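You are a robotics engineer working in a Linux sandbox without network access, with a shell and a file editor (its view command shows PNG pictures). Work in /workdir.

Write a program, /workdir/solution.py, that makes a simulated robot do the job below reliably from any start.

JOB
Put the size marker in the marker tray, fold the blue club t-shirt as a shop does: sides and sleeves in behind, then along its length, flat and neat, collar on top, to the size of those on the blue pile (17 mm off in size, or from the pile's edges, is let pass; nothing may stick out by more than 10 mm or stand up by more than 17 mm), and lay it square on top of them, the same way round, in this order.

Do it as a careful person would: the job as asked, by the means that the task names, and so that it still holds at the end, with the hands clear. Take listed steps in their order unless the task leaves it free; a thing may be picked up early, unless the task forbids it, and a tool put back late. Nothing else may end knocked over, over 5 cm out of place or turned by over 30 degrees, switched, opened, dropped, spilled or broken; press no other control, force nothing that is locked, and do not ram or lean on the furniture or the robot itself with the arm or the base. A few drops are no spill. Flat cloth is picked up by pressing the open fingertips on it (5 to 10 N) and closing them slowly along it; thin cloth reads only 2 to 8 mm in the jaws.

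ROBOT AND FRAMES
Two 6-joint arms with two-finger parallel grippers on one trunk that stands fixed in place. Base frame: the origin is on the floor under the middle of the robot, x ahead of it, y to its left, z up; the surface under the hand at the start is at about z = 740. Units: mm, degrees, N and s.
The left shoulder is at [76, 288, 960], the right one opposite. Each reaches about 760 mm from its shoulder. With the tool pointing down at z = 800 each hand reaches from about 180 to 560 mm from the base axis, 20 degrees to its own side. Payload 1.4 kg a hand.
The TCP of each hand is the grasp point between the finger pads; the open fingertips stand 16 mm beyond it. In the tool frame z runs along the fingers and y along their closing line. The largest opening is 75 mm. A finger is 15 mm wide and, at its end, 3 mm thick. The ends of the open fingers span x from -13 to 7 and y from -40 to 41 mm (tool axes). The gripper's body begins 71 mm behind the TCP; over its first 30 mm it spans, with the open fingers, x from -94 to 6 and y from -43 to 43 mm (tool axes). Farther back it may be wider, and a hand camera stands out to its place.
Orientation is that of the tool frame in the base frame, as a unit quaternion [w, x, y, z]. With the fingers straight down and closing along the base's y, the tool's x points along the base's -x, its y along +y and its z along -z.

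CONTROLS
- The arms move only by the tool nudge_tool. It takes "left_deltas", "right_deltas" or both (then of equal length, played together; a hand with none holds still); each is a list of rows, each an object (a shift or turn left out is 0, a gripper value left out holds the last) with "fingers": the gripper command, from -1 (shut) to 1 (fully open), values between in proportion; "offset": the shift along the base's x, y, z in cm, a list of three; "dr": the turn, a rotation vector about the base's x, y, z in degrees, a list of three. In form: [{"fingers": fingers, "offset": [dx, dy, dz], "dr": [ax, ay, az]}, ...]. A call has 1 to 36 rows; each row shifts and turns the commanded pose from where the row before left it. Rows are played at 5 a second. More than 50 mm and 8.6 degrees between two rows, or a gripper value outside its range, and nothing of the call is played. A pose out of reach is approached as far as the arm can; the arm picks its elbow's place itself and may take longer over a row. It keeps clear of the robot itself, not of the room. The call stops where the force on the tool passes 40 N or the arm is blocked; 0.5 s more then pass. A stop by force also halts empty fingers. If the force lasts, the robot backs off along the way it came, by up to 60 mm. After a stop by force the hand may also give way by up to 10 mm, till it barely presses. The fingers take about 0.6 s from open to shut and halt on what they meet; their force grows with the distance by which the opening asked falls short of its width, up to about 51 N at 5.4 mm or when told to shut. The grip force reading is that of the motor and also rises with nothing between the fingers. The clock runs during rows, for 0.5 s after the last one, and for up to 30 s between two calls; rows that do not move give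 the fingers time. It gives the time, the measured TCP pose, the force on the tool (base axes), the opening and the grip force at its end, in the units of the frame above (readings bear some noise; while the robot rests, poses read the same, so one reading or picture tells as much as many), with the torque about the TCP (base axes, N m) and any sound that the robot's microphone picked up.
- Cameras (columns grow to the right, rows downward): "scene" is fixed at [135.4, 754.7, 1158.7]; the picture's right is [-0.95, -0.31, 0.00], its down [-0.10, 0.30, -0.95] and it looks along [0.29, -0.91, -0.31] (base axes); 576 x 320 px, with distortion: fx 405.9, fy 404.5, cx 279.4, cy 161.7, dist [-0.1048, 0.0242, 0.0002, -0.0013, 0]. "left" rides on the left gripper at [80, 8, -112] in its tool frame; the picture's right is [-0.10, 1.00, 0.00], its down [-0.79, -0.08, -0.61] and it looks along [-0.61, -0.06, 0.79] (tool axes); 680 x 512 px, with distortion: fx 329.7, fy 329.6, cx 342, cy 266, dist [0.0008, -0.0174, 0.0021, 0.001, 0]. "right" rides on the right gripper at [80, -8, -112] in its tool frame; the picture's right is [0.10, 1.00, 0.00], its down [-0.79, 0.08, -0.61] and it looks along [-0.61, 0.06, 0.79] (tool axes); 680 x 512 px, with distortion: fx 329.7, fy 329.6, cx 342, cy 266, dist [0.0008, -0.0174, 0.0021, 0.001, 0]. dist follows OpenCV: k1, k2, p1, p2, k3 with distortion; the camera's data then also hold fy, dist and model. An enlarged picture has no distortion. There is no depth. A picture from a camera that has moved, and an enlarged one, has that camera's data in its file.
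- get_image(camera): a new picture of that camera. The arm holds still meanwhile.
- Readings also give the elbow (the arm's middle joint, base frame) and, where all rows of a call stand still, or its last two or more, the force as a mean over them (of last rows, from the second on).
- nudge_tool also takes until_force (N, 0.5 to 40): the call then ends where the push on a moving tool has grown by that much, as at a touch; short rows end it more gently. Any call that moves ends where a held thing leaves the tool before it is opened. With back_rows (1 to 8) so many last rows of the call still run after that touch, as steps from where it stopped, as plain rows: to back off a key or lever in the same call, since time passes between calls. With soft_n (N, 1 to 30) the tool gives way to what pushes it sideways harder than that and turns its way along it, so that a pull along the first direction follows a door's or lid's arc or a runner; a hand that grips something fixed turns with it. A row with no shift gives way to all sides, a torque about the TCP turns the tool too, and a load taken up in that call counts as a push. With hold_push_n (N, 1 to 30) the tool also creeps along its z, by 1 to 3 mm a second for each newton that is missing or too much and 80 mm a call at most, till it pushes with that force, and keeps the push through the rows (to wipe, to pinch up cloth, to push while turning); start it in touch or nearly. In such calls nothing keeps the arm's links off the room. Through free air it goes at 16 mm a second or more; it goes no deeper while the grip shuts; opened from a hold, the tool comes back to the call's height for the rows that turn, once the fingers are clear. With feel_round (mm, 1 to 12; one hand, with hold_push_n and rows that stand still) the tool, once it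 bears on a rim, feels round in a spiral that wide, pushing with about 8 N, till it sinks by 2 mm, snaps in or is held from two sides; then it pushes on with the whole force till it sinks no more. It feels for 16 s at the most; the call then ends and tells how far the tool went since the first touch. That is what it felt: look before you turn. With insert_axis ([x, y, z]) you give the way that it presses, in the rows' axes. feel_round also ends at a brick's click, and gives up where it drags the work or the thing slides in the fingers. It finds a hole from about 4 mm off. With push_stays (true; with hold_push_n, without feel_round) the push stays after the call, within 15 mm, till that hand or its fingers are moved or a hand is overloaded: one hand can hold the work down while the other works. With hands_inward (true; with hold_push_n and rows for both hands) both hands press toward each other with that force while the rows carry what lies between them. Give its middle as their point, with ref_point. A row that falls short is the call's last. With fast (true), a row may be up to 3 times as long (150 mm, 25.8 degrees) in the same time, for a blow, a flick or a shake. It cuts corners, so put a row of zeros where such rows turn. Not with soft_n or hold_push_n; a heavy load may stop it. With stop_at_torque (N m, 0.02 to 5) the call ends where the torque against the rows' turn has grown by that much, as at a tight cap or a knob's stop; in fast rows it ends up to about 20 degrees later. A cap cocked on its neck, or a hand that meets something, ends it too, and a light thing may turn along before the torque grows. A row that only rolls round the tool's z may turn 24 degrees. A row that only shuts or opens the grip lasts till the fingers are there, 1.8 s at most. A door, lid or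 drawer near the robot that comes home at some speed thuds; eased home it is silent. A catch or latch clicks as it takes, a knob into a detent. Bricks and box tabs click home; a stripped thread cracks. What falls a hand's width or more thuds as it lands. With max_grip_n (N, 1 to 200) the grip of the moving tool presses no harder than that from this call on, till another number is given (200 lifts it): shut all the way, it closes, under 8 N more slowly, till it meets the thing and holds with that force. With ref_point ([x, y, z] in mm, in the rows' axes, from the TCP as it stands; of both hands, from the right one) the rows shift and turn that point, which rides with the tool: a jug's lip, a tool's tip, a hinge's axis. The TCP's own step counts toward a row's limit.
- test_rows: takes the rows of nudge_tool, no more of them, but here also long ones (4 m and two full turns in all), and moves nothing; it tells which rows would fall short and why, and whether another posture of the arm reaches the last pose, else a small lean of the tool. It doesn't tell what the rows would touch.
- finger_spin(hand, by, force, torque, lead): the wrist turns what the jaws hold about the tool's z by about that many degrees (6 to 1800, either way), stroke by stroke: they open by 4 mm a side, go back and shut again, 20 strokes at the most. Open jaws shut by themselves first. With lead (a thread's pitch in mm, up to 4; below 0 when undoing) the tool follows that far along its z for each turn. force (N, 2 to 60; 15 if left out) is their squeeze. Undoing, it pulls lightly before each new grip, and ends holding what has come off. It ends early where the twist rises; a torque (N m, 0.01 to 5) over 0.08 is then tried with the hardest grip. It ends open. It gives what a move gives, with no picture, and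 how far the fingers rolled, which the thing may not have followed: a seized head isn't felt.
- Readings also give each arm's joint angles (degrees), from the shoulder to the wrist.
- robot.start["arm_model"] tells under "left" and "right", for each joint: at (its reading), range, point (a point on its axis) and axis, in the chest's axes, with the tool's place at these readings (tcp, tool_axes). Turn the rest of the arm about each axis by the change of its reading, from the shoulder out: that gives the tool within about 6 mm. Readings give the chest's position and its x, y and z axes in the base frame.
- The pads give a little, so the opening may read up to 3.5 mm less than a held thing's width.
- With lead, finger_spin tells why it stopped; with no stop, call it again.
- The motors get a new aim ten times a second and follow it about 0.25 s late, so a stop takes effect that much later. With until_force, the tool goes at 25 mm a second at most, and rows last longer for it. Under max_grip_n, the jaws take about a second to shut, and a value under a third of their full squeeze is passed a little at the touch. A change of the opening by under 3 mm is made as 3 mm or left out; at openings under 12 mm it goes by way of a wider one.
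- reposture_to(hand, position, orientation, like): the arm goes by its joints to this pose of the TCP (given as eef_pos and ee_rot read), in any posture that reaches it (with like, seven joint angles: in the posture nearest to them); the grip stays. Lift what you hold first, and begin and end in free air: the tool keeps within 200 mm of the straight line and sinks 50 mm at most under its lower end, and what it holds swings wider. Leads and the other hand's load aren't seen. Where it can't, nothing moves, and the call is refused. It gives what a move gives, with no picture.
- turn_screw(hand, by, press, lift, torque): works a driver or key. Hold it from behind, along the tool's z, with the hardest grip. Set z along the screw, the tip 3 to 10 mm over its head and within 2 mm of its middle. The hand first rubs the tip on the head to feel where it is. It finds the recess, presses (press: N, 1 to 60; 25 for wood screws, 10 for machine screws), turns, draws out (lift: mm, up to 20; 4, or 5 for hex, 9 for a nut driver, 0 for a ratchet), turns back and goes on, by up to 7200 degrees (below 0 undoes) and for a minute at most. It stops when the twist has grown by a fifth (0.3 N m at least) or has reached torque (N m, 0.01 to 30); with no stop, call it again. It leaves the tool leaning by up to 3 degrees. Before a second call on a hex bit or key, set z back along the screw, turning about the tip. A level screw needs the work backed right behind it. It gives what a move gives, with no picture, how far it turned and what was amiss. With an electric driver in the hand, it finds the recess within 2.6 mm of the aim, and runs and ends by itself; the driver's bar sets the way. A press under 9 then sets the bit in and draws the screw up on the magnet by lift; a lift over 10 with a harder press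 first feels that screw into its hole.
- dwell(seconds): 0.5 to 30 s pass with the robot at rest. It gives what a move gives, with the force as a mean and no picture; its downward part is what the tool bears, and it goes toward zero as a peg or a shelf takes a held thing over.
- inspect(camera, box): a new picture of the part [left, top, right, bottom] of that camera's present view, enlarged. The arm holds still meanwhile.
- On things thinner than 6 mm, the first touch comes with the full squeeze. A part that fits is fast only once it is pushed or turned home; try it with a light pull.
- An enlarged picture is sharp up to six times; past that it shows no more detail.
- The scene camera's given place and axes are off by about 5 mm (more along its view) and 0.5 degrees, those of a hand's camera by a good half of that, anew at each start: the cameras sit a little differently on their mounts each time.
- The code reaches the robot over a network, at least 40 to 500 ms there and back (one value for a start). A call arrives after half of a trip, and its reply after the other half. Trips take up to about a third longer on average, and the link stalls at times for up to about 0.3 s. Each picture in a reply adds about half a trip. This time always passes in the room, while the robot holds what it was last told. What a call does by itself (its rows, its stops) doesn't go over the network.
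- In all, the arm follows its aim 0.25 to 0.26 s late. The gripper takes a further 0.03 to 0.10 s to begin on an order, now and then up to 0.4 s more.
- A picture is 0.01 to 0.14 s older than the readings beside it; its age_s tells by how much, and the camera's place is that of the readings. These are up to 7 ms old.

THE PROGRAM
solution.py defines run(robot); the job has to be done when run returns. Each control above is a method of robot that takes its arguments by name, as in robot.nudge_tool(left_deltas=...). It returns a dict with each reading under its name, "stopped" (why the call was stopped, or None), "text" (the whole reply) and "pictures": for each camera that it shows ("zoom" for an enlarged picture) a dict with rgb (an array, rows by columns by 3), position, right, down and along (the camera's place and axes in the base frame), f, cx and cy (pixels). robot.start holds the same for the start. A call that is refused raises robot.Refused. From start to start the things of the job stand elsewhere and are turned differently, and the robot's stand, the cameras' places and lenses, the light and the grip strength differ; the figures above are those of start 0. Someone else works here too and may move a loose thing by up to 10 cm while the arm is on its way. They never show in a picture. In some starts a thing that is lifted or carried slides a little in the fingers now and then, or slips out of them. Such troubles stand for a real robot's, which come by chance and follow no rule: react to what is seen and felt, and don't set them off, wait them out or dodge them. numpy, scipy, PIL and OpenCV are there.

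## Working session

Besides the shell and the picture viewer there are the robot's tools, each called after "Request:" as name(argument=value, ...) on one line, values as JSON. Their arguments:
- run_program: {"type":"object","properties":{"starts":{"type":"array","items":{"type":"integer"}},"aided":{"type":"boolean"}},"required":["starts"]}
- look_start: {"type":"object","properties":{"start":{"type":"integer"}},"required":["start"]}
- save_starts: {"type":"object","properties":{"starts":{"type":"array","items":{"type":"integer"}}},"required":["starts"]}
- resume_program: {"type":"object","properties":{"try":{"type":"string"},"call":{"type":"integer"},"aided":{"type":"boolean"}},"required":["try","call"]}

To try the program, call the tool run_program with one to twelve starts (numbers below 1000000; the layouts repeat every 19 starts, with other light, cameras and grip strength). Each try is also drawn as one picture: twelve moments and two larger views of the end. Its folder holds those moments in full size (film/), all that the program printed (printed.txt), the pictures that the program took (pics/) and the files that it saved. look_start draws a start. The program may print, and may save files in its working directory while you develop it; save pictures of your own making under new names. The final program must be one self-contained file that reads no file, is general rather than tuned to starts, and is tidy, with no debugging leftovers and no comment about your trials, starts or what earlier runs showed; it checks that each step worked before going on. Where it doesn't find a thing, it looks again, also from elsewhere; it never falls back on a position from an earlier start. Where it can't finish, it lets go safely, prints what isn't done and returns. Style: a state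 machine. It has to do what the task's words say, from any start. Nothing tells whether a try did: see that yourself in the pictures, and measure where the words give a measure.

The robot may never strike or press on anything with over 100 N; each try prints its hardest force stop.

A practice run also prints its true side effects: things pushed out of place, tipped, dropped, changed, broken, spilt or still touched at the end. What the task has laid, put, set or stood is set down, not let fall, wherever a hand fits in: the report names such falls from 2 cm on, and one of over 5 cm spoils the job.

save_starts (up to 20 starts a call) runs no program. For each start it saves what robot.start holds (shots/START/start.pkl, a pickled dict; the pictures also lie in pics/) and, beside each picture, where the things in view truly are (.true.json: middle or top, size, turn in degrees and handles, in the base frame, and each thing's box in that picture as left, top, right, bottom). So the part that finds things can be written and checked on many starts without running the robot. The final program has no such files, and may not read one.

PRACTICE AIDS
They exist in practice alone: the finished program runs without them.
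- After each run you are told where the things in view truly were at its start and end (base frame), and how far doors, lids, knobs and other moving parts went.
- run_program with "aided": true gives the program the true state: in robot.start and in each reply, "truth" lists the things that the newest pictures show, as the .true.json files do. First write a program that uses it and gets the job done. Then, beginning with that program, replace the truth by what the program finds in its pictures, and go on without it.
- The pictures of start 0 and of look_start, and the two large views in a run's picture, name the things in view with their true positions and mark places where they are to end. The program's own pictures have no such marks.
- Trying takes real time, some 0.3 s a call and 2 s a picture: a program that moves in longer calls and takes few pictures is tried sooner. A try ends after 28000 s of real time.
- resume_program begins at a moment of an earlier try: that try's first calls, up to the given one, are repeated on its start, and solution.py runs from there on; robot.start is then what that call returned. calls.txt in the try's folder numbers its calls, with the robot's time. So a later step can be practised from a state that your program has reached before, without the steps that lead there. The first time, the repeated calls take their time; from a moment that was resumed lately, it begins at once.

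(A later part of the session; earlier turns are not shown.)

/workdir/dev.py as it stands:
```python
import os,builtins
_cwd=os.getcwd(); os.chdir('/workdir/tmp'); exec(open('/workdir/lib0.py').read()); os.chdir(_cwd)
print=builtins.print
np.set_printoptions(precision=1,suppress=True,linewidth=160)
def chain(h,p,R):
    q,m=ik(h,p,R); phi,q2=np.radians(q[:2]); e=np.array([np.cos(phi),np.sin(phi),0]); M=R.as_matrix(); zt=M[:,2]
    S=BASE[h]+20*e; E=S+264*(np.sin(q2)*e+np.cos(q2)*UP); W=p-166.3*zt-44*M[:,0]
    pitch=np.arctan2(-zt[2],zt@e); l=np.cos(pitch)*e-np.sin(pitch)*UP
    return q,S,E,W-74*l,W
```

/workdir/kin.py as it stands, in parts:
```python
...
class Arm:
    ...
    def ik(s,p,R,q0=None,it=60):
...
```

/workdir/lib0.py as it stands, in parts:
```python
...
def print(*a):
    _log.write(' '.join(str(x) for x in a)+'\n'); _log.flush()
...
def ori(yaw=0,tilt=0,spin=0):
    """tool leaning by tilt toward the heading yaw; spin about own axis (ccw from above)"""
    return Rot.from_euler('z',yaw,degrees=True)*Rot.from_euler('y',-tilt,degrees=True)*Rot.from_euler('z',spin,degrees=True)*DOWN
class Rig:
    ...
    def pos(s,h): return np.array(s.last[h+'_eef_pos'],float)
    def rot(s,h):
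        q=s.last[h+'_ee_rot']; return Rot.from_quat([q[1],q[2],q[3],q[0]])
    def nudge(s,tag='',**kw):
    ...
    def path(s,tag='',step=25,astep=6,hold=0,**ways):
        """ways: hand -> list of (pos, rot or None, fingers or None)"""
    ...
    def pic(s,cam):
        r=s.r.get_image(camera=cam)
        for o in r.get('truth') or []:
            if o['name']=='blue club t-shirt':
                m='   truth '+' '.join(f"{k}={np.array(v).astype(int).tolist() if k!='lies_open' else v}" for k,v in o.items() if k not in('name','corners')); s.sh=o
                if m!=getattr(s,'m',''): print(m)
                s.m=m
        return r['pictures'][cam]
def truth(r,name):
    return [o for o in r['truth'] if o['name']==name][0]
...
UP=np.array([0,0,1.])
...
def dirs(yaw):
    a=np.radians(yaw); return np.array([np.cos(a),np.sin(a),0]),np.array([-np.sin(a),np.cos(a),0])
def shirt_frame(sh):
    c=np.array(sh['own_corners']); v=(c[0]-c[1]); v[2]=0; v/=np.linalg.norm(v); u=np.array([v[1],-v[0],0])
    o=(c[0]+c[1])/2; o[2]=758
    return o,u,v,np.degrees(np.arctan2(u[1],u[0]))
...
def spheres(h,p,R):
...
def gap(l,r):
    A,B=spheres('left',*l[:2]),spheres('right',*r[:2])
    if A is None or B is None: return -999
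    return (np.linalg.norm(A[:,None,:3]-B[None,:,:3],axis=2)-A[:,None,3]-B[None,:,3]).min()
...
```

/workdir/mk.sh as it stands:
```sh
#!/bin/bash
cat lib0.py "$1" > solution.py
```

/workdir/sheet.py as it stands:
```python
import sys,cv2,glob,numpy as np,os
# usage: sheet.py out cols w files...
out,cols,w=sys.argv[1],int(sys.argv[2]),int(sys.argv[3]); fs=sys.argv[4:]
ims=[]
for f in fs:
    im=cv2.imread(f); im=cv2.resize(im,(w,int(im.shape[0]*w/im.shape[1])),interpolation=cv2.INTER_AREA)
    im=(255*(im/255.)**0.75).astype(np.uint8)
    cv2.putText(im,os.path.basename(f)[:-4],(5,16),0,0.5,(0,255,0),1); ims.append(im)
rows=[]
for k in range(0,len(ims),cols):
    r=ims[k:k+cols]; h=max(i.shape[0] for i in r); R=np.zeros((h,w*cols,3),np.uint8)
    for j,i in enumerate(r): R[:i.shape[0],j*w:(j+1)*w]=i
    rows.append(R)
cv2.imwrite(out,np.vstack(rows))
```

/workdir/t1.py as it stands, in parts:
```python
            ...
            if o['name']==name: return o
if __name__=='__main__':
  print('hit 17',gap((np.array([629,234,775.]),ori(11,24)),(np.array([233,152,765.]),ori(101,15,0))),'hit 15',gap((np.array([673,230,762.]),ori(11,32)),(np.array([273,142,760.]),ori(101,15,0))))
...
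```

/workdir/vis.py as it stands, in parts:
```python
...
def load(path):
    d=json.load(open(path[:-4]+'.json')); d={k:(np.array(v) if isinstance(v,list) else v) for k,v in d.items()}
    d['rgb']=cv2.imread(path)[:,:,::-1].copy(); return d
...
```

View /workdir/tmp/a.png

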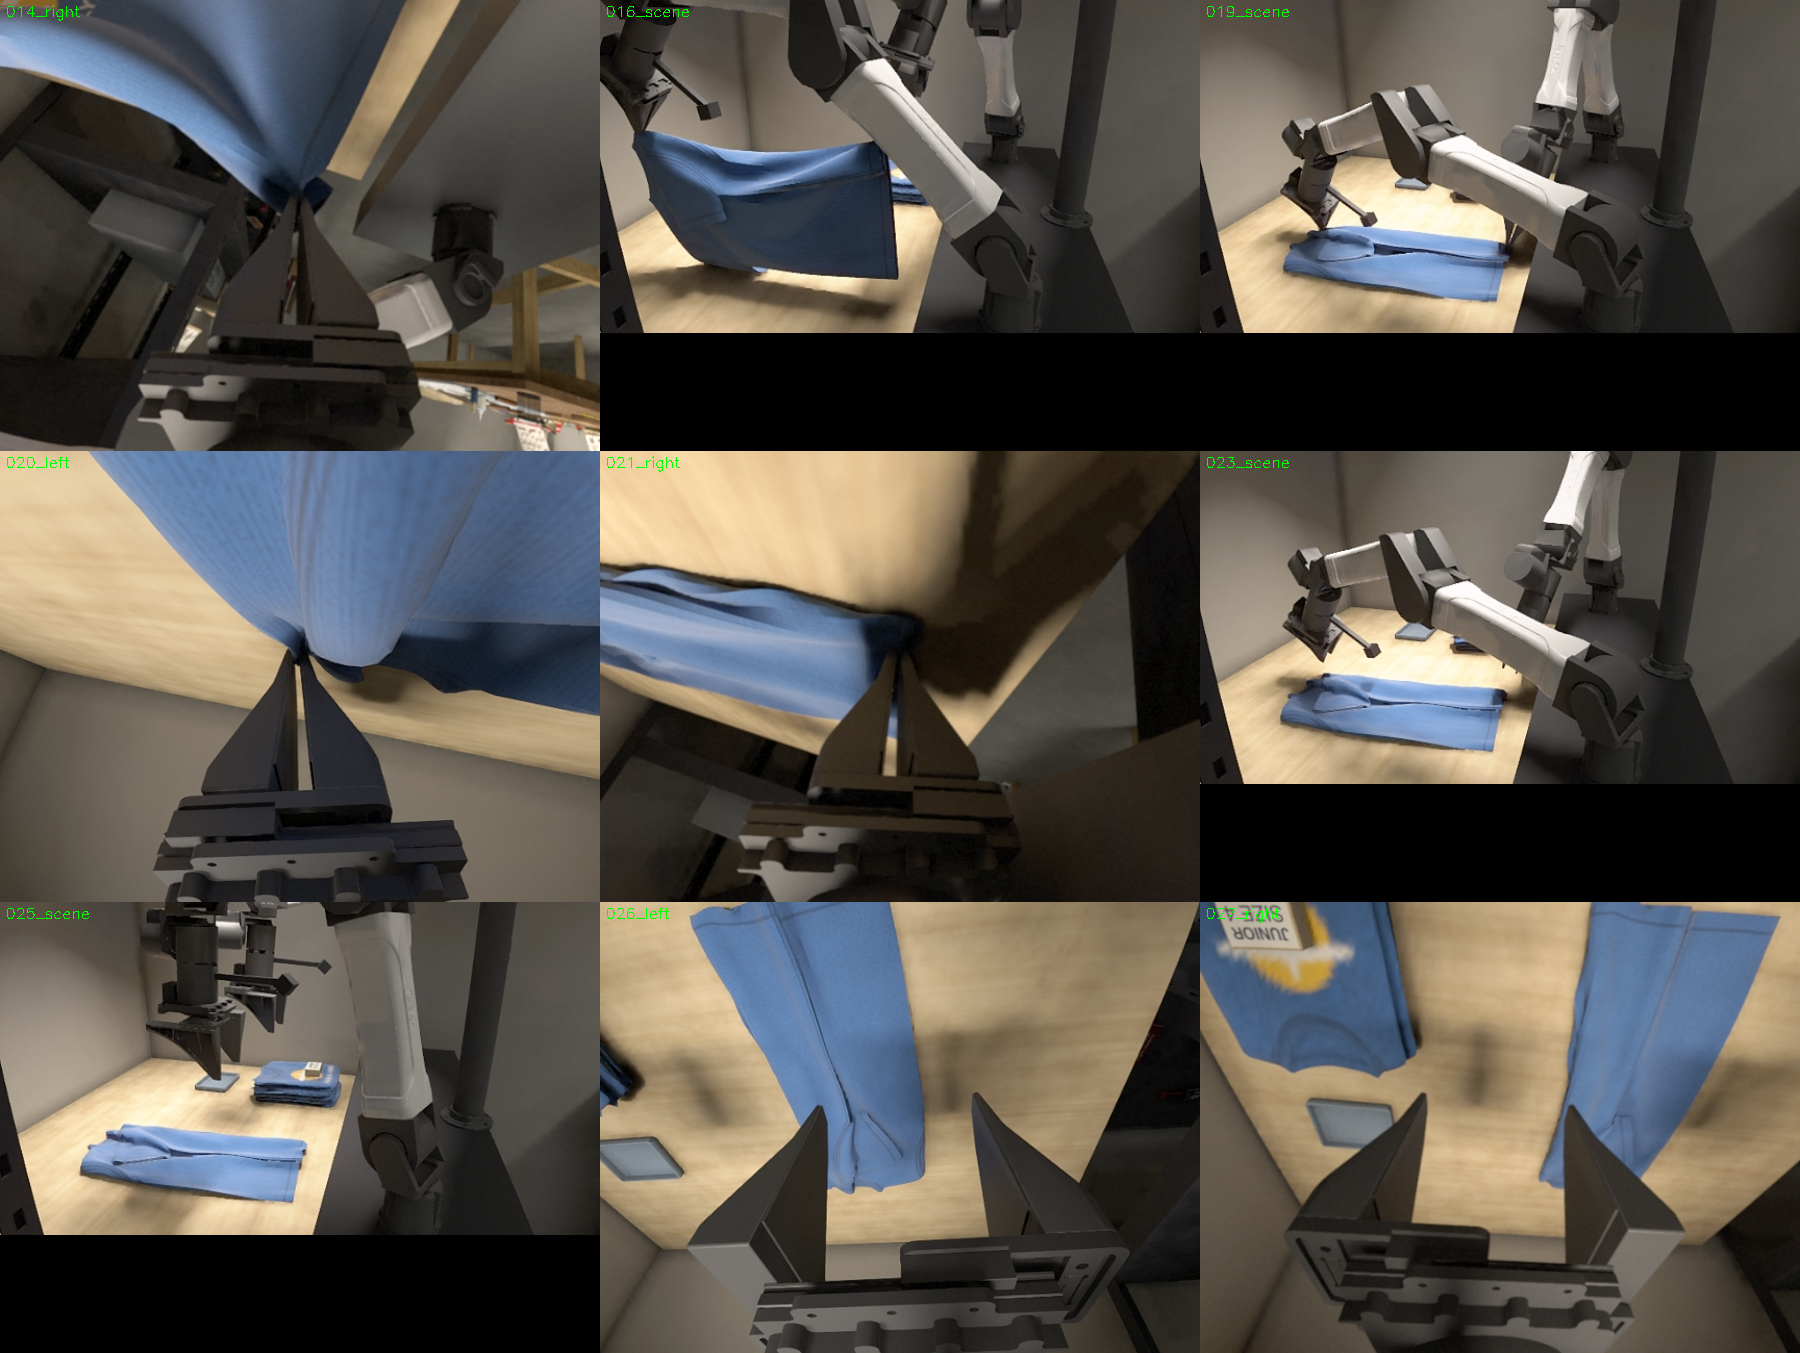

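```bash
cd /workdir; cat kin.py; python3 - <<'E'
import pickle
s=pickle.load(open('shots/0/start.pkl','rb'))
print(s.keys()); 
import pprint; pprint.pprint(s['arm_model'],width=170); print({k:v for k,v in s['pictures']['left'].items() if k!='rgb'})
E
cat > e7.py <<'E'
import json
def camera(h,p,R):
    M=R.as_matrix(); s=1 if h=='left' else -1
    return p+M@[80,8*s,-112],M@[-.1*s,1,0],M@[-.79,-.08*s,-.61],M@[-.61,-.06*s,.79]
def run(robot):
    g=Rig(robot); rng=np.random.default_rng(1)
    sh=truth(robot.start,'blue club t-shirt')
    o,u,v,yaw=shirt_frame(sh)
    out=np.array([o+a*u+b*v*s-15*UP for s in(1,-1) for a,b in[(0,80),(0,166),(140,166),(280,167),(270,212),(347,253),(400,170),(445,70)]])
    recs=[]
    park={'left':((150,500,1050),ori(65,10)),'right':((250,-330,1050),ori(-10,10))}
    def free(h,p,R):
        p0,R0=g.pos(h),g.rot(h); d=(R*R0.inv()).as_rotvec(); oh='left' if h=='right' else 'right'
        for t in np.linspace(0.1,1,10):
            w=(p0+(p-p0)*t,Rot.from_rotvec(d*t)*R0)
            if ik(h,*w)[1]<2: return False
            ot=(g.pos(oh),g.rot(oh))
            if (gap(w,ot) if h=='left' else gap(ot,w))<40: return False
            S=spheres(h,*w)
            if (S[:,2]-S[:,3]).min()<795 or ((S[:,1]-S[:,3]<o[1]-250)&(S[:,2]-S[:,3]<860)).any(): return False
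        return True
    for h in('left','right'):
        oh='left' if h=='right' else 'right'
        g.path('park',step=45,astep=8,**{oh:[(*park[oh],1)]})
        n=0
        for k in range(20000):
            p=o+rng.uniform(-30,440)*u+rng.uniform(-200,200)*v; p[2]=rng.choice([830,860,900,980,1060])
            if p[0]<190: continue
            R=ori(rng.uniform(-180,180),rng.uniform(0,55),0); R=R*Rot.from_euler('z',rng.uniform(-180,180),degrees=True)
            if ik(h,p,R)[1]<3: continue
            c,r,d,a=camera(h,p,R); Q=out-c; z=Q@a; x=Q@r/z*330+342; y=Q@d/z*330+266
            vis=(z>0)&(x>10)&(x<670)&(y>10)&((y<230)|((y<400)&((x<130)|(x>550))))
            if vis.sum()<8 or not free(h,p,R): continue
            g.path('go',step=45,astep=8,hold=2,**{h:[(p,R,1)]})
            for j in range(3 if n%8==0 else 1):
                if j:
                    e=np.array([8,20,15.])*(1 if j==1 else -1)
                    g.nudge('back',**{h+'_deltas':[{'offset':list(e/10)},{'offset':[0,0,0]},{'offset':list(-e/10)},{'offset':[0,0,0]},{'offset':[0,0,0]}]})
                c=g.pic(h)
                recs.append(dict(h=h,q=g.last[h+'_joint angles'],p=g.last[h+'_eef_pos'],rot=g.last[h+'_ee_rot'],F=g.last[h+'_ft_force'],T=g.last[h+'_ft_torque'],cam=list(map(float,c['position'])),cmd=list(p),j=j))
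            n+=1
            if n>=32: break
        g.path('up',step=45,astep=8,**{h:[(g.pos(h)*[.8,1,0]+1000*UP,ori(0,20),1)]})
    json.dump(dict(recs=recs,sh=sh,arm=robot.start['arm_model']),open('cal.json','w'))
E
./mk.sh e7.py
```

```text
import numpy as np, pickle
from scipy.spatial.transform import Rotation as Rot
class Arm:
    def __init__(s, m, chest=np.array([0,0,960.])):
        idx=[i for i in range(7) if np.linalg.norm(m['axis'][i])>0.5]
        s.idx=idx
        s.at=np.radians(np.array(m['at'])[idx]); s.rng=np.radians(np.array(m['range'])[idx])
        s.pt=np.array(m['point'])[idx]+chest; s.ax=np.array(m['axis'],float)[idx]; s.ax/=np.linalg.norm(s.ax,axis=1)[:,None]
        s.tcp=np.array(m['tcp'])+chest; s.R=Rot.from_matrix(np.array(m['tool_axes']).T).as_matrix()
    def fk(s,q,jac=False):
        R=np.eye(3); t=np.zeros(3); P=[];A=[]
        for i in range(6):
            P.append(R@s.pt[i]+t); A.append(R@s.ax[i])
            Ri=Rot.from_rotvec(s.ax[i]*(q[i]-s.at[i])).as_matrix()
            t=t+R@(s.pt[i]-Ri@s.pt[i]); R=R@Ri
        p=R@s.tcp+t
        if jac:
            P=np.array(P);A=np.array(A)
            return p,R@s.R,np.vstack([np.cross(A,p-P).T,A.T]),P
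        return p,R@s.R
    def ik(s,p,R,q0=None,it=60):
        q=s.at.copy() if q0 is None else q0.copy()
        for k in range(it):
            pp,RR,J,P=s.fk(q,True)
            e=np.r_[p-pp,200*Rot.from_matrix(R@RR.T).as_rotvec()]
            if np.linalg.norm(e)<0.3: break
            J[3:]*=200
            dq=np.linalg.solve(J.T@J+100*np.eye(6),J.T@e)
            dq*=min(1,0.4/np.abs(dq).max())
            q=np.clip(q+dq,s.rng[:,0],s.rng[:,1])
        return q,np.linalg.norm(e)
DOWN=np.diag([-1.,1,-1])
dict_keys(['stopped', 'text', 'time_s', 'left_eef_pos', 'left_ee_rot', 'left_ft_force', 'left_ft_torque', 'left_gripper_width', 'left_grip_force', 'left_joint angles', 'left_elbow', 'right_eef_pos', 'right_ee_rot', 'right_ft_force', 'right_ft_torque', 'right_gripper_width', 'right_grip_force', 'right_joint angles', 'right_elbow', 'chest position', 'chest axes', 'pictures', 'arm_model'])
{'left': {'at': [36.36, 25.26, 0.0, 79.69, 74.55, 89.45, 35.72],
          'axis': [[0.0, 0.0, -1.0],
                   [0.5928, 0.8053, 0.0],
                   [0.0, 0.0, 0.0],
                   [0.5928, 0.8053, 0.0],
                   [0.5928, 0.8053, 0.0],
                   [0.8053, -0.5928, 0.0088],
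                   [-0.0014, 0.013, 0.9999]],
          'point': [[60.0, 300.0, -40.9],
                    [76.1, 288.1, 0.0],
                    [76.1, 288.1, 0.0],
                    [166.8, 221.3, 238.8],
                    [369.9, 71.8, 233.5],
                    [402.2, 48.1, 159.9],
                    [370.5, 71.0, 124.2]],
          'range': [[-148.0, 173.0], [-88.0, 118.0], [0.0, 0.0], [2.0, 175.0], [-88.0, 88.0], [2.0, 178.0], [-118.0, 118.0]],
          'slides': [False, False, False, False, False, False, False],
          'tcp': [326.7, 69.8, -6.8],
          'tool_axes': [[-0.9999, 0.0113, -0.0016], [0.0113, 0.9999, -0.013], [0.0014, -0.013, -0.9999]]},
 'right': {'at': [23.54, 3.18, 0.0, 94.09, 82.36, 89.49, 23.06],
           'axis': [[0.0, 0.0, 1.0],
                    [-0.3995, 0.9167, 0.0],
                    [0.0, 0.0, 0.0],
                    [-0.3995, 0.9167, 0.0],
                    [-0.3995, 0.9167, 0.0],
                    [-0.9167, -0.3995, -0.0064],
                    [0.0023, 0.0106, -0.9999]],
           'point': [[60.0, -300.0, -40.9],
                     [78.3, -292.0, 0.0],
                     [78.3, -292.0, 0.0],
                     [91.8, -286.1, 263.6],
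                     [321.5, -186.0, 292.1],
                     [358.2, -170.1, 218.4],
                     [322.0, -185.5, 182.8]],
           'range': [[-148.0, 173.0], [-88.0, 118.0], [0.0, 0.0], [2.0, 175.0], [-88.0, 88.0], [2.0, 178.0], [-118.0, 118.0]],
           'slides': [False, False, False, False, False, False, False],
           'tcp': [278.4, -184.5, 51.7],
           'tool_axes': [[-1.0, -0.0085, -0.0024], [-0.0085, 0.9999, 0.0106], [0.0023, 0.0106, -0.9999]]}}
{'position': array([ 247.2,   79. , 1065.8]), 'right': array([ 0.108 ,  0.9941, -0.0126]), 'down': array([ 0.7839, -0.0773,  0.616 ]), 'along': array([ 0.6114, -0.0764, -0.7877]), 'f': 329.7, 'cx': 342.0, 'cy': 266.0, 'fy': 329.6, 'dist': array([ 0.0008, -0.0174,  0.0021,  0.001 ,  0.    ]), 'model': 'radial', 'age_s': 0.043}
```

Request:
run_program(starts=[15,17,0,9], aided=true)

```text
start 15: the program ran to its end; ended at 292 s after 164 calls; force stops 0; side effects: none; picture: runs/009_start15/film.png
truly, at the start (base frame, mm): size marker middle [282.0, -316.0, 812.0], turned -88.0 degrees; tray top [555.0, -325.0, 744.0], turned -90.0 degrees; blue club t-shirt middle [506.0, 99.0, 742.0], its own corners (two of the hem, then the upper outer ends) [[246.0, 216.0, 742.0], [313.0, -110.0, 742.0], [669.0, -125.0, 743.0], [568.0, 369.0, 743.0]], the middle of its top edge [705.0, 140.0, 742.0], 100% lying open; folded club t-shirt middle [327.0, -315.0, 792.0], turned -88.0 degrees; folded club t-shirt middle [335.0, -307.0, 771.0], turned -86.0 degrees; folded club t-shirt middle [329.0, -316.0, 750.0], turned -89.0 degrees; marker tray middle [555.0, -325.0, 748.0], turned -90.0 degrees
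truly, at the end (base frame, mm): size marker middle [282.0, -316.0, 812.0], turned -88.0 degrees; tray top [555.0, -325.0, 744.0], turned -90.0 degrees; blue club t-shirt middle [506.0, 99.0, 742.0], its own corners (two of the hem, then the upper outer ends) [[246.0, 216.0, 742.0], [313.0, -110.0, 742.0], [669.0, -125.0, 743.0], [568.0, 369.0, 743.0]], the middle of its top edge [705.0, 140.0, 742.0], 100% lying open; folded club t-shirt middle [327.0, -315.0, 792.0], turned -88.0 degrees; folded club t-shirt middle [335.0, -307.0, 771.0], turned -86.0 degrees; folded club t-shirt middle [329.0, -316.0, 750.0], turned -89.0 degrees

start 17: the program ran to its end; ended at 279 s after 164 calls; force stops 1, the hardest at 52 N; side effects: none; picture: runs/009_start17/film.png
truly, at the start (base frame, mm): size marker middle [289.0, -290.0, 812.0], turned -82.0 degrees; tray top [555.0, -325.0, 744.0], turned -90.0 degrees; blue club t-shirt middle [470.0, 109.0, 742.0], its own corners (two of the hem, then the upper outer ends) [[211.0, 228.0, 742.0], [274.0, -98.0, 742.0], [631.0, -117.0, 743.0], [534.0, 378.0, 743.0]], the middle of its top edge [669.0, 148.0, 742.0], 100% lying open; folded club t-shirt middle [334.0, -285.0, 792.0], turned -82.0 degrees; folded club t-shirt middle [340.0, -274.0, 771.0], turned -81.0 degrees; folded club t-shirt middle [336.0, -282.0, 750.0], turned -84.0 degrees; marker tray middle [555.0, -325.0, 748.0], turned -90.0 degrees
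truly, at the end (base frame, mm): size marker middle [289.0, -290.0, 812.0], turned -82.0 degrees; tray top [555.0, -325.0, 744.0], turned -90.0 degrees; blue club t-shirt middle [470.0, 109.0, 742.0], its own corners (two of the hem, then the upper outer ends) [[211.0, 228.0, 742.0], [274.0, -98.0, 742.0], [631.0, -117.0, 743.0], [534.0, 378.0, 743.0]], the middle of its top edge [669.0, 148.0, 742.0], 100% lying open; folded club t-shirt middle [334.0, -285.0, 792.0], turned -82.0 degrees; folded club t-shirt middle [340.0, -274.0, 771.0], turned -81.0 degrees

start 0: the program ran to its end; ended at 258 s after 164 calls; force stops 1, the hardest at 58 N; side effects: none; picture: runs/009_start0/film.png
truly, at the start (base frame, mm): size marker middle [284.0, -279.0, 812.0], turned -88.0 degrees; tray top [555.0, -275.0, 744.0], turned -90.0 degrees; blue club t-shirt middle [505.0, 131.0, 742.0], its own corners (two of the hem, then the upper outer ends) [[273.0, 297.0, 742.0], [274.0, -36.0, 742.0], [621.0, -121.0, 743.0], [619.0, 384.0, 743.0]], the middle of its top edge [708.0, 132.0, 742.0], 100% lying open; folded club t-shirt middle [330.0, -278.0, 792.0], turned -88.0 degrees; folded club t-shirt middle [337.0, -271.0, 771.0], turned -87.0 degrees; folded club t-shirt middle [331.0, -279.0, 750.0], turned -90.0 degrees; marker tray middle [555.0, -275.0, 748.0], turned -90.0 degrees
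truly, at the end (base frame, mm): tray top [555.0, -275.0, 744.0], turned -90.0 degrees; blue club t-shirt middle [505.0, 131.0, 742.0], its own corners (two of the hem, then the upper outer ends) [[273.0, 297.0, 742.0], [274.0, -36.0, 742.0], [621.0, -121.0, 743.0], [619.0, 384.0, 743.0]], the middle of its top edge [708.0, 132.0, 742.0], 100% lying open

start 9: the program ran to its end; ended at 247 s after 164 calls; force stops 0; side effects: none; picture: runs/009_start9/film.png
truly, at the start (base frame, mm): size marker middle [297.0, -262.0, 812.0], turned -86.0 degrees; tray top [555.0, -325.0, 744.0], turned -90.0 degrees; blue club t-shirt middle [500.0, 104.0, 742.0], its own corners (two of the hem, then the upper outer ends) [[292.0, 299.0, 742.0], [249.0, -31.0, 742.0], [581.0, -161.0, 743.0], [647.0, 339.0, 743.0]], the middle of its top edge [701.0, 78.0, 742.0], 100% lying open; folded club t-shirt middle [342.0, -259.0, 792.0], turned -85.0 degrees; folded club t-shirt middle [349.0, -250.0, 771.0], turned -84.0 degrees; folded club t-shirt middle [344.0, -258.0, 750.0], turned -87.0 degrees; marker tray middle [555.0, -325.0, 748.0], turned -90.0 degrees
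truly, at the end (base frame, mm): size marker middle [297.0, -262.0, 812.0], turned -86.0 degrees; tray top [555.0, -325.0, 744.0], turned -90.0 degrees; blue club t-shirt middle [500.0, 104.0, 742.0], its own corners (two of the hem, then the upper outer ends) [[292.0, 299.0, 742.0], [249.0, -31.0, 742.0], [581.0, -161.0, 743.0], [647.0, 339.0, 743.0]], the middle of its top edge [701.0, 78.0, 742.0], 100% lying open; folded club t-shirt middle [342.0, -259.0, 792.0], turned -85.0 degrees; folded club t-shirt middle [349.0, -250.0, 771.0], turned -84.0 degrees; folded club t-shirt middle [344.0, -258.0, 750.0], turned -87.0 degrees
```

```bash
cd /workdir; grep -B1 -A2 -h "stop=[a-z]" runs/009_start{17,0}/log.txt | cut -c1-220; grep -h '!' runs/009*/log.txt | cut -c1-100| sort | uniq -c | sort -rn | head; ls runs/009_start15/pics/*.png | wc -l; python3 sheet.py tmp/a.png 6 320 $(ls runs/009_start15/pics/*.png | awk 'NR>3 && NR%3==0')
```

```text
[go] t=41.6 rt=1.7 stop= | l [384.1, 226.2, 1060.2] F[-3.6, 0.2, -2.6] w74.9 g0.1
[go] t=44.9 rt=1.4 stop=stopped in row 10 (left hand): the force on the tool passed its limit  | l [279.7, 7.0, 843.8] F[1.2, -1.4, -0.3] w74.9 g0.0
     ! left hand out of reach, approached as far as the arm can: row 9 (row 9: the arm would meet the robot's body; short by 30.0 mm and 6.0 degrees)
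[go] t=48.2 rt=1.6 stop= | l [236.7, 120.6, 859.1] F[0.3, 0.6, -0.3] w74.9 g0.0
--
[go] t=61.8 rt=1.1 stop= | l [299.7, 185.4, 900.6] F[-0.2, -1.6, 1.2] w75.1 g0.0
[go] t=65.0 rt=1.3 stop=stopped in row 10 (left hand): the force on the tool passed its limit  | l [303.2, 209.1, 837.1] F[-0.6, -1.6, 5.4] w75.1 g0.1
[go] t=68.6 rt=1.9 stop= | l [383.4, 179.7, 1061.8] F[-3.2, 0.5, -2.8] w75.1 g0.0
[back] t=70.5 rt=0.8 stop= | l [378.7, 179.0, 1061.4] F[2.3, -1.2, 1.7] w75.1 g0.1
      2      ! right hand out of reach, approached as far as the arm can: row 7 (row 7: the arm would meet t
      2      ! right hand out of reach, approached as far as the arm can: row 1 (row 1: the arm would meet t
      2      ! left hand out of reach, approached as far as the arm can: row 11 (row 11: the arm would meet 
      1      ! right hand out of reach, approached as far as the arm can: row 6 (row 6: the arm would meet t
      1      ! right hand out of reach, approached as far as the arm can: row 4 (row 4: the arm can't take t
      1      ! right hand out of reach, approached as far as the arm can: row 19 (row 19: the arm would meet
      1      ! right hand out of reach, approached as far as the arm can: row 12 (row 12: the arm would meet
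      1      ! right hand out of reach, approached as far as the arm can: row 1 (row 1: joint 4 at its end (
      1      ! left hand out of reach, approached as far as the arm can: row 9 (row 9: the arm would meet th
      1      ! left hand out of reach, approached as far as the arm can: row 1 (row 1: the arm would meet th
83
```

View /workdir/tmp/a.png

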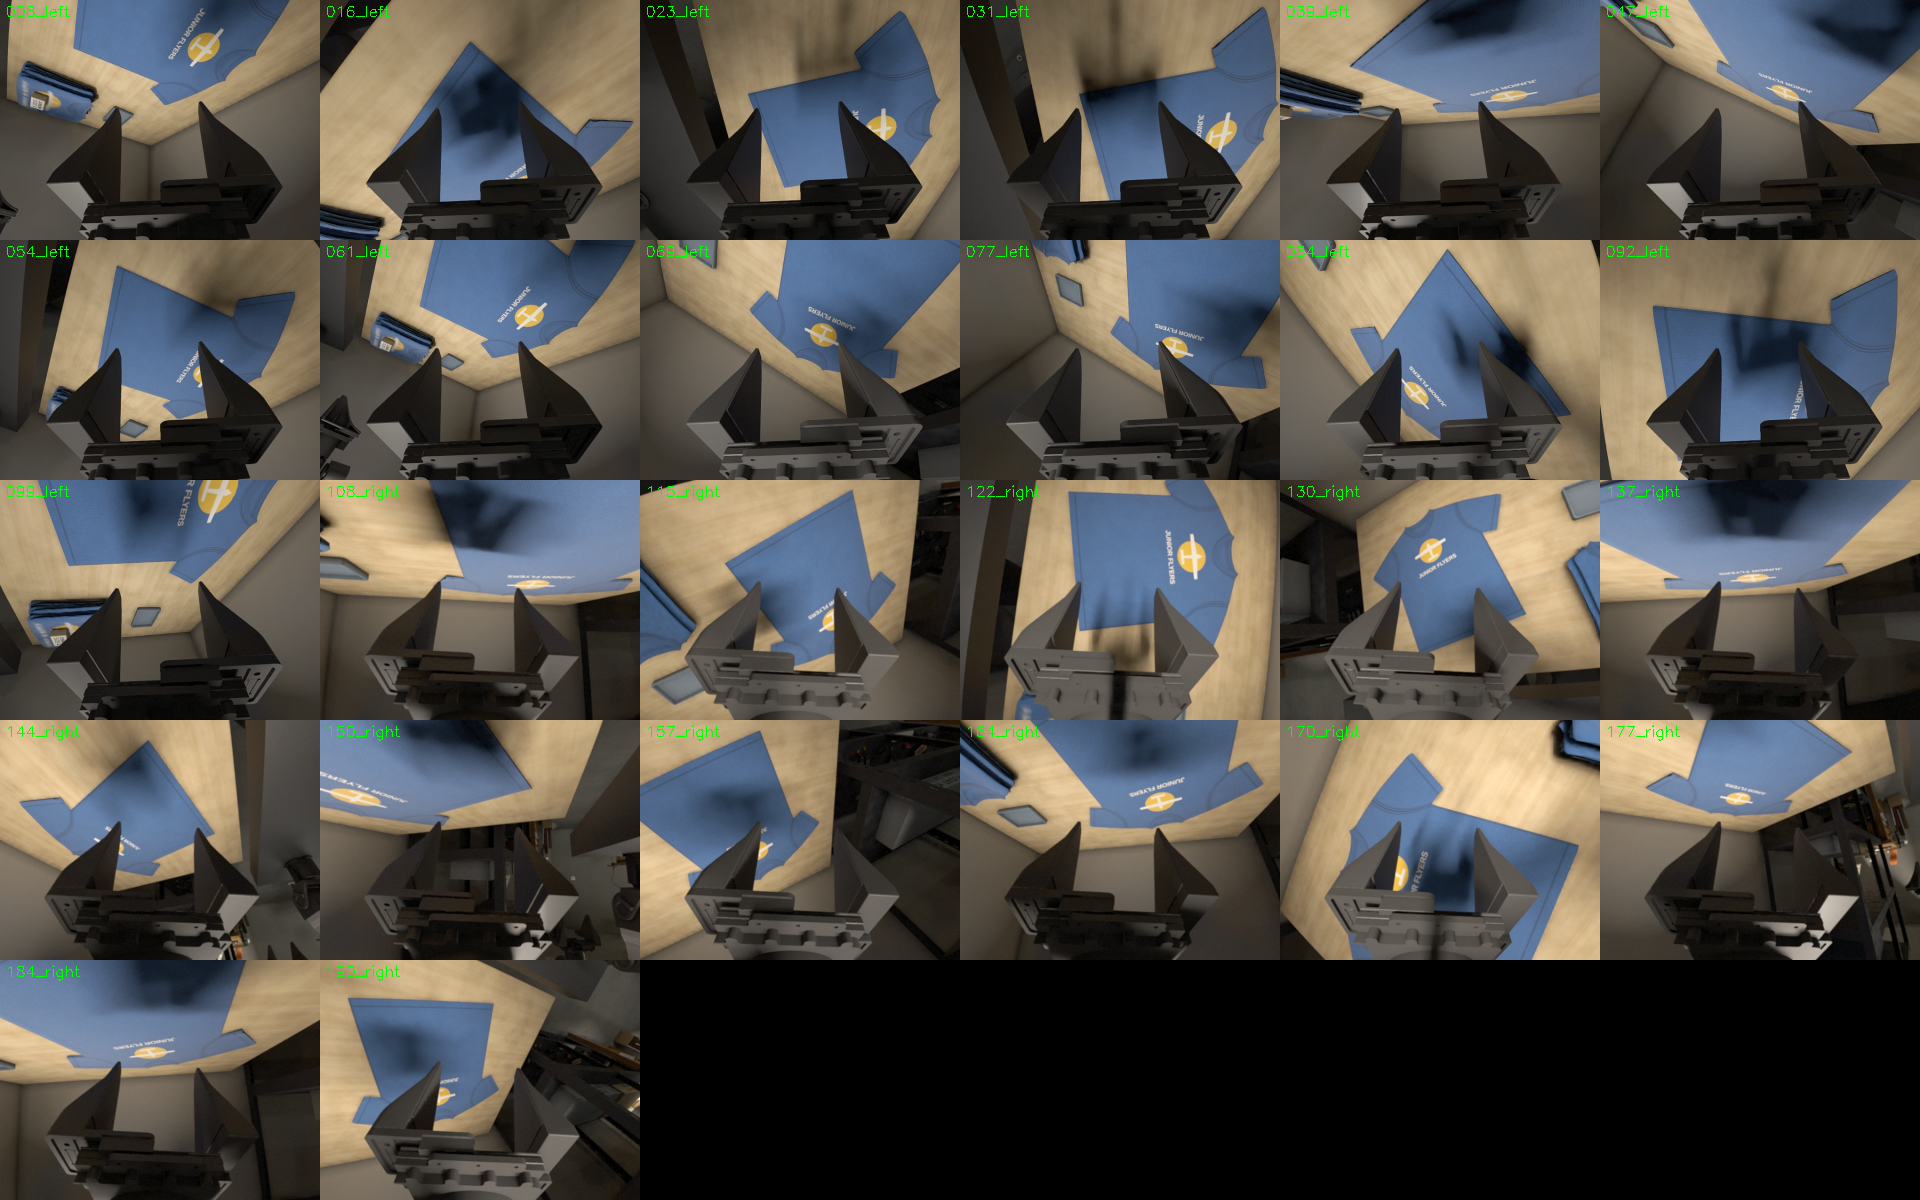

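```bash
cd /workdir; cat > cal1.py <<'E'
from dev import *
import vis, json, glob, pickle
from scipy.optimize import least_squares
from scipy.ndimage import map_coordinates
from scipy.spatial import cKDTree
def edges(c):
    im=cv2.GaussianBlur(c['rgb'].astype(np.float32),(0,0),0.8)
    ch=(im[...,2]-im[...,0])/(im[...,2]+im[...,0]+12)
    m=(ch>0.10).astype(np.uint8); m=cv2.morphologyEx(m,cv2.MORPH_OPEN,np.ones((3,3)))
    P=[];N=[]
    for k in cv2.findContours(m,cv2.RETR_LIST,cv2.CHAIN_APPROX_NONE)[0]:
        k=k[:,0].astype(float)
        if len(k)<60: continue
        t=np.roll(k,-3,0)-np.roll(k,3,0); t/=np.linalg.norm(t,axis=1)[:,None]+1e-9
        P.append(k[::2]); N.append(np.c_[-t[:,1],t[:,0]][::2])
    if not P: return np.zeros((0,2)),np.zeros((0,2))
    P=np.vstack(P);N=np.vstack(N)
    s=np.arange(-5,5.1,.5); Q=P[:,None]+s[None,:,None]*N[:,None]
    prof=map_coordinates(ch,[Q[...,1],Q[...,0]],order=1,mode='nearest')
    red=map_coordinates(im[...,0],[Q[...,1],Q[...,0]],order=1,mode='nearest')
    ok=(prof[:,0]>0.18)&(prof[:,-1]<-0.14)&(red[:,-1]>1.4*red[:,0])&(P>6).all(1)&(P<[673,505]).all(1)
    mid=(red[:,0]+red[:,-1])/2; f=np.clip((red-red[:,:1])/(red[:,-1:]-red[:,:1]+1e-6),0,1)
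    off=5.25-0.5*f.sum(1)
    return (P+off[:,None]*N)[ok],N[ok]
def rays(c,P):
    K=np.array([[c['f'],0,c['cx']],[0,c['fy'],c['cy']],[0,0,1]])
    return np.c_[cv2.undistortPoints(P[:,None].astype(np.float64),K,np.array(c['dist'],float))[:,0],np.ones(len(P))]
HALF=np.array([(0,0),(0,166.5),(140,166.5),(288,167),(270,212),(347,253),(380,205),(410,150),(432,95),(452,57),(440,35),(435,0)],float)
def outline(H):
    V=np.vstack([H,(H*[1,-1])[::-1][1:]]); P=[];N=[]
    for a,b in zip(V[:-1],V[1:]):
        L=np.linalg.norm(b-a); n=int(L/1.5)+1; t=(b-a)/L
        P.append(a+(b-a)*((np.arange(n)+.5)/n)[:,None]); N.append(np.tile([-t[1],t[0]],(n,1)))
    P=np.vstack(P); return P,np.vstack(N),cKDTree(P)
def back(C,M,D,z=743):
    d=D@M.T; t=(z-C[2])/np.minimum(d[:,2],-1e-3); return C+d*t[:,None],t
def fit(C,M,D,D2,O,frame,scales=(40,20,10,5,3,2,1.5,1.5,1,1)):
    o,A=frame; P,N,T=O; x=np.zeros(6)
    def f(x):
        MM=Rot.from_rotvec(x[3:]/300).as_matrix()@M
        return [(back(C+x[:3],MM,E)[0][:,:2]-o)@A for E in D2]
    for s in scales:
        q,qx,qy,qn=f(x); d,i=T.query(q); n=N[i]
        sc=np.hypot(((qx-q)*n).sum(1),((qy-q)*n).sum(1))+1e-6
        t=qn-q; t/=np.linalg.norm(t,axis=1)[:,None]+1e-9
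        r=((q-P[i])*n).sum(1)/sc; e=np.maximum(np.abs(r),(d-2)/sc/2)
        w=1/(1+(e/s)**2)**2*(np.abs((t*n).sum(1))<(0.6 if s>4 else .4))*(d<150)
        J=np.stack([((f(x+np.eye(6)[k]*.1)[0]-q)*n).sum(1)/sc/.1 for k in range(6)],1)
        Pr=np.diag([1/20**2]*3+[1/25**2]*3)*s*s*3
        H=J.T@(J*w[:,None]); x=x-np.linalg.solve(H+Pr,J.T@(w*r)+Pr@x)
    return C+x[:3],Rot.from_rotvec(x[3:]/300).as_matrix()@M,(e<1.5).sum(),H,q,e,sc
def loadrun(run):
    cal=json.load(open(run+'/cal.json')); fs=[f for f in sorted(glob.glob(run+'/pics/*.png')) if not os.path.basename(f).startswith('000')]
    assert len(fs)==len(cal['recs'])
    sh=cal['sh']; c=np.array(sh['own_corners'])[:,:2]
    u=(c[2]+c[3]-c[0]-c[1])/2; v=(c[0]-c[1])+(c[3]-c[2]); a=0.3*np.arctan2(u[1],u[0])+0.7*np.arctan2(-v[0],v[1]); u,v=dirs(np.degrees(a))
    frame=(c.mean(0)-173.5*u[:2],np.c_[u[:2],v[:2]])
    for f,r in zip(fs,cal['recs']):
        c=vis.load(f); P,N=edges(c); r['f']=f; r['C0']=c['position']; M=np.c_[c['right'],c['down'],c['along']]; U,_,V=np.linalg.svd(M); r['M0']=U@V
        r['D']=[rays(c,P+d) for d in([0,0],[1,0],[0,1],N[:,::-1]*[1,-1])] if len(P)>40 else None
    return cal,frame
if __name__=='__main__':
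    cal,frame=loadrun('runs/009_start15'); O=outline(HALF); im=np.zeros((1100,1200,3),np.uint8)
    for r in cal['recs']:
        if r['D'] is None: continue
        C,M,n,H,q,e,sc=fit(r['C0'],r['M0'],None,r['D'],O,frame,scales=(40,30,20,10,5,4,3,3,3))
        print(r['f'][-13:],len(q),n,C-r['C0'],np.degrees(Rot.from_matrix(M@r['M0'].T).as_rotvec()))
        if n>0.35*len(q):
            for a in q[(sc<1.6)]:
                cv2.circle(im,(int(600-2*a[1]),int(1000-2*a[0])),0,(255,255,255))
    for a in O[0]: cv2.circle(im,(int(600-2*a[1]),int(1000-2*a[0])),0,(0,0,255))
    cv2.imwrite('tmp/a.png',im)
E
python3 cal1.py
```

```text
/003_left.png 582 279 [-1.3  5.2 -0.2] [-0.8  1.6 -0. ]
/006_left.png 576 278 [-0.8  5.2 -0.6] [-0.9  1.7 -0.2]
/008_left.png 580 273 [-1.5  4.9  0.1] [-0.8  1.5 -0.2]
/011_left.png 445 291 [ 4.  29.8 -4.1] [-0.2  2.8 -3.7]
/013_left.png 607 409 [5.5 9.2 0.2] [-0.4  2.1  0.3]
/016_left.png 385 273 [ 3.1  9.3 -8.8] [-1.4  1.2  0.1]
/018_left.png 393 337 [10.4 -4.8 -2.5] [-2.2  0.5 -0.6]
/021_left.png 349 229 [ 5.9 -2.3  1.8] [-0.8  1.5  0.7]
/023_left.png 492 310 [ 8.5  5.  -4.8] [-1.9  2.4 -0. ]
/026_left.png 495 337 [ 1.5  5.2 -2.4] [-0.7  1.5 -1.3]
/029_left.png 566 368 [ 5.1  5.1 -4.9] [-1.1  2.3  0.2]
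/031_left.png 566 367 [ 5.2  4.9 -5.2] [-1.1  2.3  0.1]
/033_left.png 566 368 [ 4.5  4.2 -5.9] [-1.   2.2  0. ]
/036_left.png 474 356 [ 3.3 13.9 -6.2] [ 1.5  2.2 -1.1]
/039_left.png 450 307 [ 6.6  5.  -4.1] [ 1.2  1.7 -1.3]
/041_left.png 708 467 [ 5.2  5.2 -1.9] [-0.8  2.1 -1.3]
/044_left.png 629 378 [  9.6  13.1 -26.5] [-1.5  0.3 -1.9]
/047_left.png 405 273 [17.6 14.6 -2.8] [ 0.5  2.5 -1.9]
/049_left.png 414 301 [-0.3  8.9 -1.6] [ 0.3  1.9 -1.1]
/052_left.png 770 491 [ 0.3  9.5 -3.3] [-0.5  1.5 -1. ]
/054_left.png 567 365 [ 4.1  3.2 -1.7] [-1.9  1.4 -0. ]
/057_left.png 533 336 [ 6.7  4.  -0.7] [-1.8  1.9 -0.1]
/059_left.png 551 359 [ 3.8  3.3 -1.9] [-1.9  1.4  0.1]
/061_left.png 553 300 [-1.9 -0.5 -0.7] [-1.4  1.   0. ]
/064_left.png 465 308 [ 6.9  6.4 -2.5] [-1.3  1.4 -1.5]
/067_left.png 492 275 [ 3.5 11.9  5.1] [-1.4  0.9  1.2]
/069_left.png 405 263 [20.7 12.1  0.6] [-0.7  3.3 -0.5]
/072_left.png 401 289 [ 26.3  14.1 -11.3] [ 1.4  2.5 -0. ]
/074_left.png 438 306 [-0.9  3.2  0.6] [-1.1  1.6 -1. ]
/077_left.png 438 263 [20.3 18.8 -1.1] [-1.5  2.5 -1.2]
/079_left.png 459 358 [ 1.4  9.4 -6.9] [ 0.9  1.9 -0.9]
/081_left.png 456 357 [ 1.8  9.6 -7.2] [ 0.9  1.9 -0.8]
/084_left.png 471 370 [ 1.   9.1 -7.9] [ 1.   1.9 -0.9]
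/087_left.png 527 365 [ 4.3  1.  -3. ] [-0.9  1.9 -1.2]
/089_left.png 538 282 [ 10.4  15.6 -14.3] [-2.1  0.3 -1.7]
/092_left.png 532 366 [22.1 12.8  2.5] [-2.3  4.4 -0.2]
/094_left.png 481 358 [9.  1.4 4.6] [-0.8  2.5  0.1]
/096_left.png 429 276 [ 5.5 11.6 -1. ] [-0.2  1.9 -2.6]
/099_left.png 540 299 [ 1.9  7.9 -7.4] [-0.4  1.5 -0.5]
/101_left.png 448 325 [ 4.2  4.5 -0.3] [-0.7  2.   0.1]
106_right.png 148 136 [10.9  4.   0.9] [-0.5 -1.3  0.4]
108_right.png 140 123 [11.4  4.1 -0.1] [-0.4 -1.   0.4]
111_right.png 136 132 [11.6  4.   1.5] [-0.6 -1.2  0.1]
113_right.png 416 257 [ 1.8 -9.8  7.3] [-0.2 -0.1  1.5]
115_right.png 534 371 [-9.   3.   7.7] [-0.7 -1.3 -0. ]
118_right.png 426 326 [-11.2   0.4   3.2] [-0.2 -0.7  0.1]
120_right.png 380 266 [10.   3.4  5.9] [-0.6  0.5  0.3]
122_right.png 585 415 [-6.3  0.6  6.7] [-0.9 -1.1 -0.4]
125_right.png 479 326 [ 0.1 -1.   8.5] [-0.7 -0.8 -0.3]
127_right.png 387 299 [ 8.1 -0.   4.7] [-0.4  0.2  0.2]
130_right.png 555 338 [-11.3  -2.    5.8] [-0.7 -0.7  0.2]
132_right.png 554 337 [-11.7  -1.8   6. ] [-0.7 -0.7  0.2]
134_right.png 535 342 [-11.   -2.8   6.5] [-0.7 -0.7 -0.1]
137_right.png 169 164 [ 8.4 -2.2  0.7] [ 0.4 -0.7  0.4]
139_right.png 666 419 [-8.5  1.7  4.9] [-0.6 -1.4 -0. ]
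141_right.png 399 238 [ 9.2  6.5 -8.1] [-1.1 -0.5 -0.4]
144_right.png 418 322 [-7.6 -3.4  7.9] [-0.3 -0.6 -0. ]
146_right.png 374 366 [-4.2 -4.9  1.8] [ 0.  -0.5 -0. ]
148_right.png 679 534 [-8.3 -1.5  2.4] [ 0.1 -0.5  0. ]
150_right.png 208 165 [-7.5 -3.1 -1.8] [-0.3 -0.6 -0.4]
153_right.png 438 356 [-9.9 -3.4  3.8] [-0.  -1.2 -0. ]
155_right.png 429 344 [-7.5 -4.9  4.5] [ 0.  -1.1 -0.3]
157_right.png 431 348 [-7.8 -4.5  3.8] [-0.1 -1.2 -0.4]
159_right.png 652 330 [-5.1 -2.1  3.6] [ 0.  -1.1  0.1]
161_right.png 355 284 [-8.1 -2.8  1. ] [-0.3 -0.8 -0.4]
164_right.png 566 327 [ 9.  10.7  6.7] [-0.8  0.3  0.1]
166_right.png 585 459 [-8.9 -3.5  5.1] [ 0.4 -0.9  0.1]
168_right.png 488 319 [-5.7 -6.8  1.4] [-0.3 -0.3 -0.1]
170_right.png 519 381 [12.7  4.3 13.4] [-0.8  2.  -0.3]
173_right.png 326 257 [-8.8 -6.4  6.2] [-0.6 -0.2 -0.1]
175_right.png 422 309 [-5.8 -5.6  5.7] [-0.4 -0.4  0.4]
177_right.png 423 313 [-6.2 -5.2  5.1] [-0.4 -0.4  0.4]
179_right.png 422 308 [-4.8 -6.5  5.4] [-0.3 -0.4  0.3]
181_right.png 594 465 [-10.1  -1.4   7. ] [-0.1 -0.5 -0.1]
184_right.png 307 242 [12.3 11.1 -3.9] [-1.7 -0.8  0. ]
186_right.png 284 206 [ 0.7 -4.9 11.9] [-1.6  0.1 -0. ]
188_right.png 526 399 [-9.7 -5.   3.9] [ 0.5 -0.9 -0.1]
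190_right.png 517 420 [-8.8 -3.4  4.2] [-0.2 -1.   0.1]
193_right.png 475 230 [-10.1   1.    5.3] [-0.4 -0.9 -0.1]
195_right.png 448 376 [-6.5 -4.2  4.6] [ 0.4 -0.8 -0.1]
```

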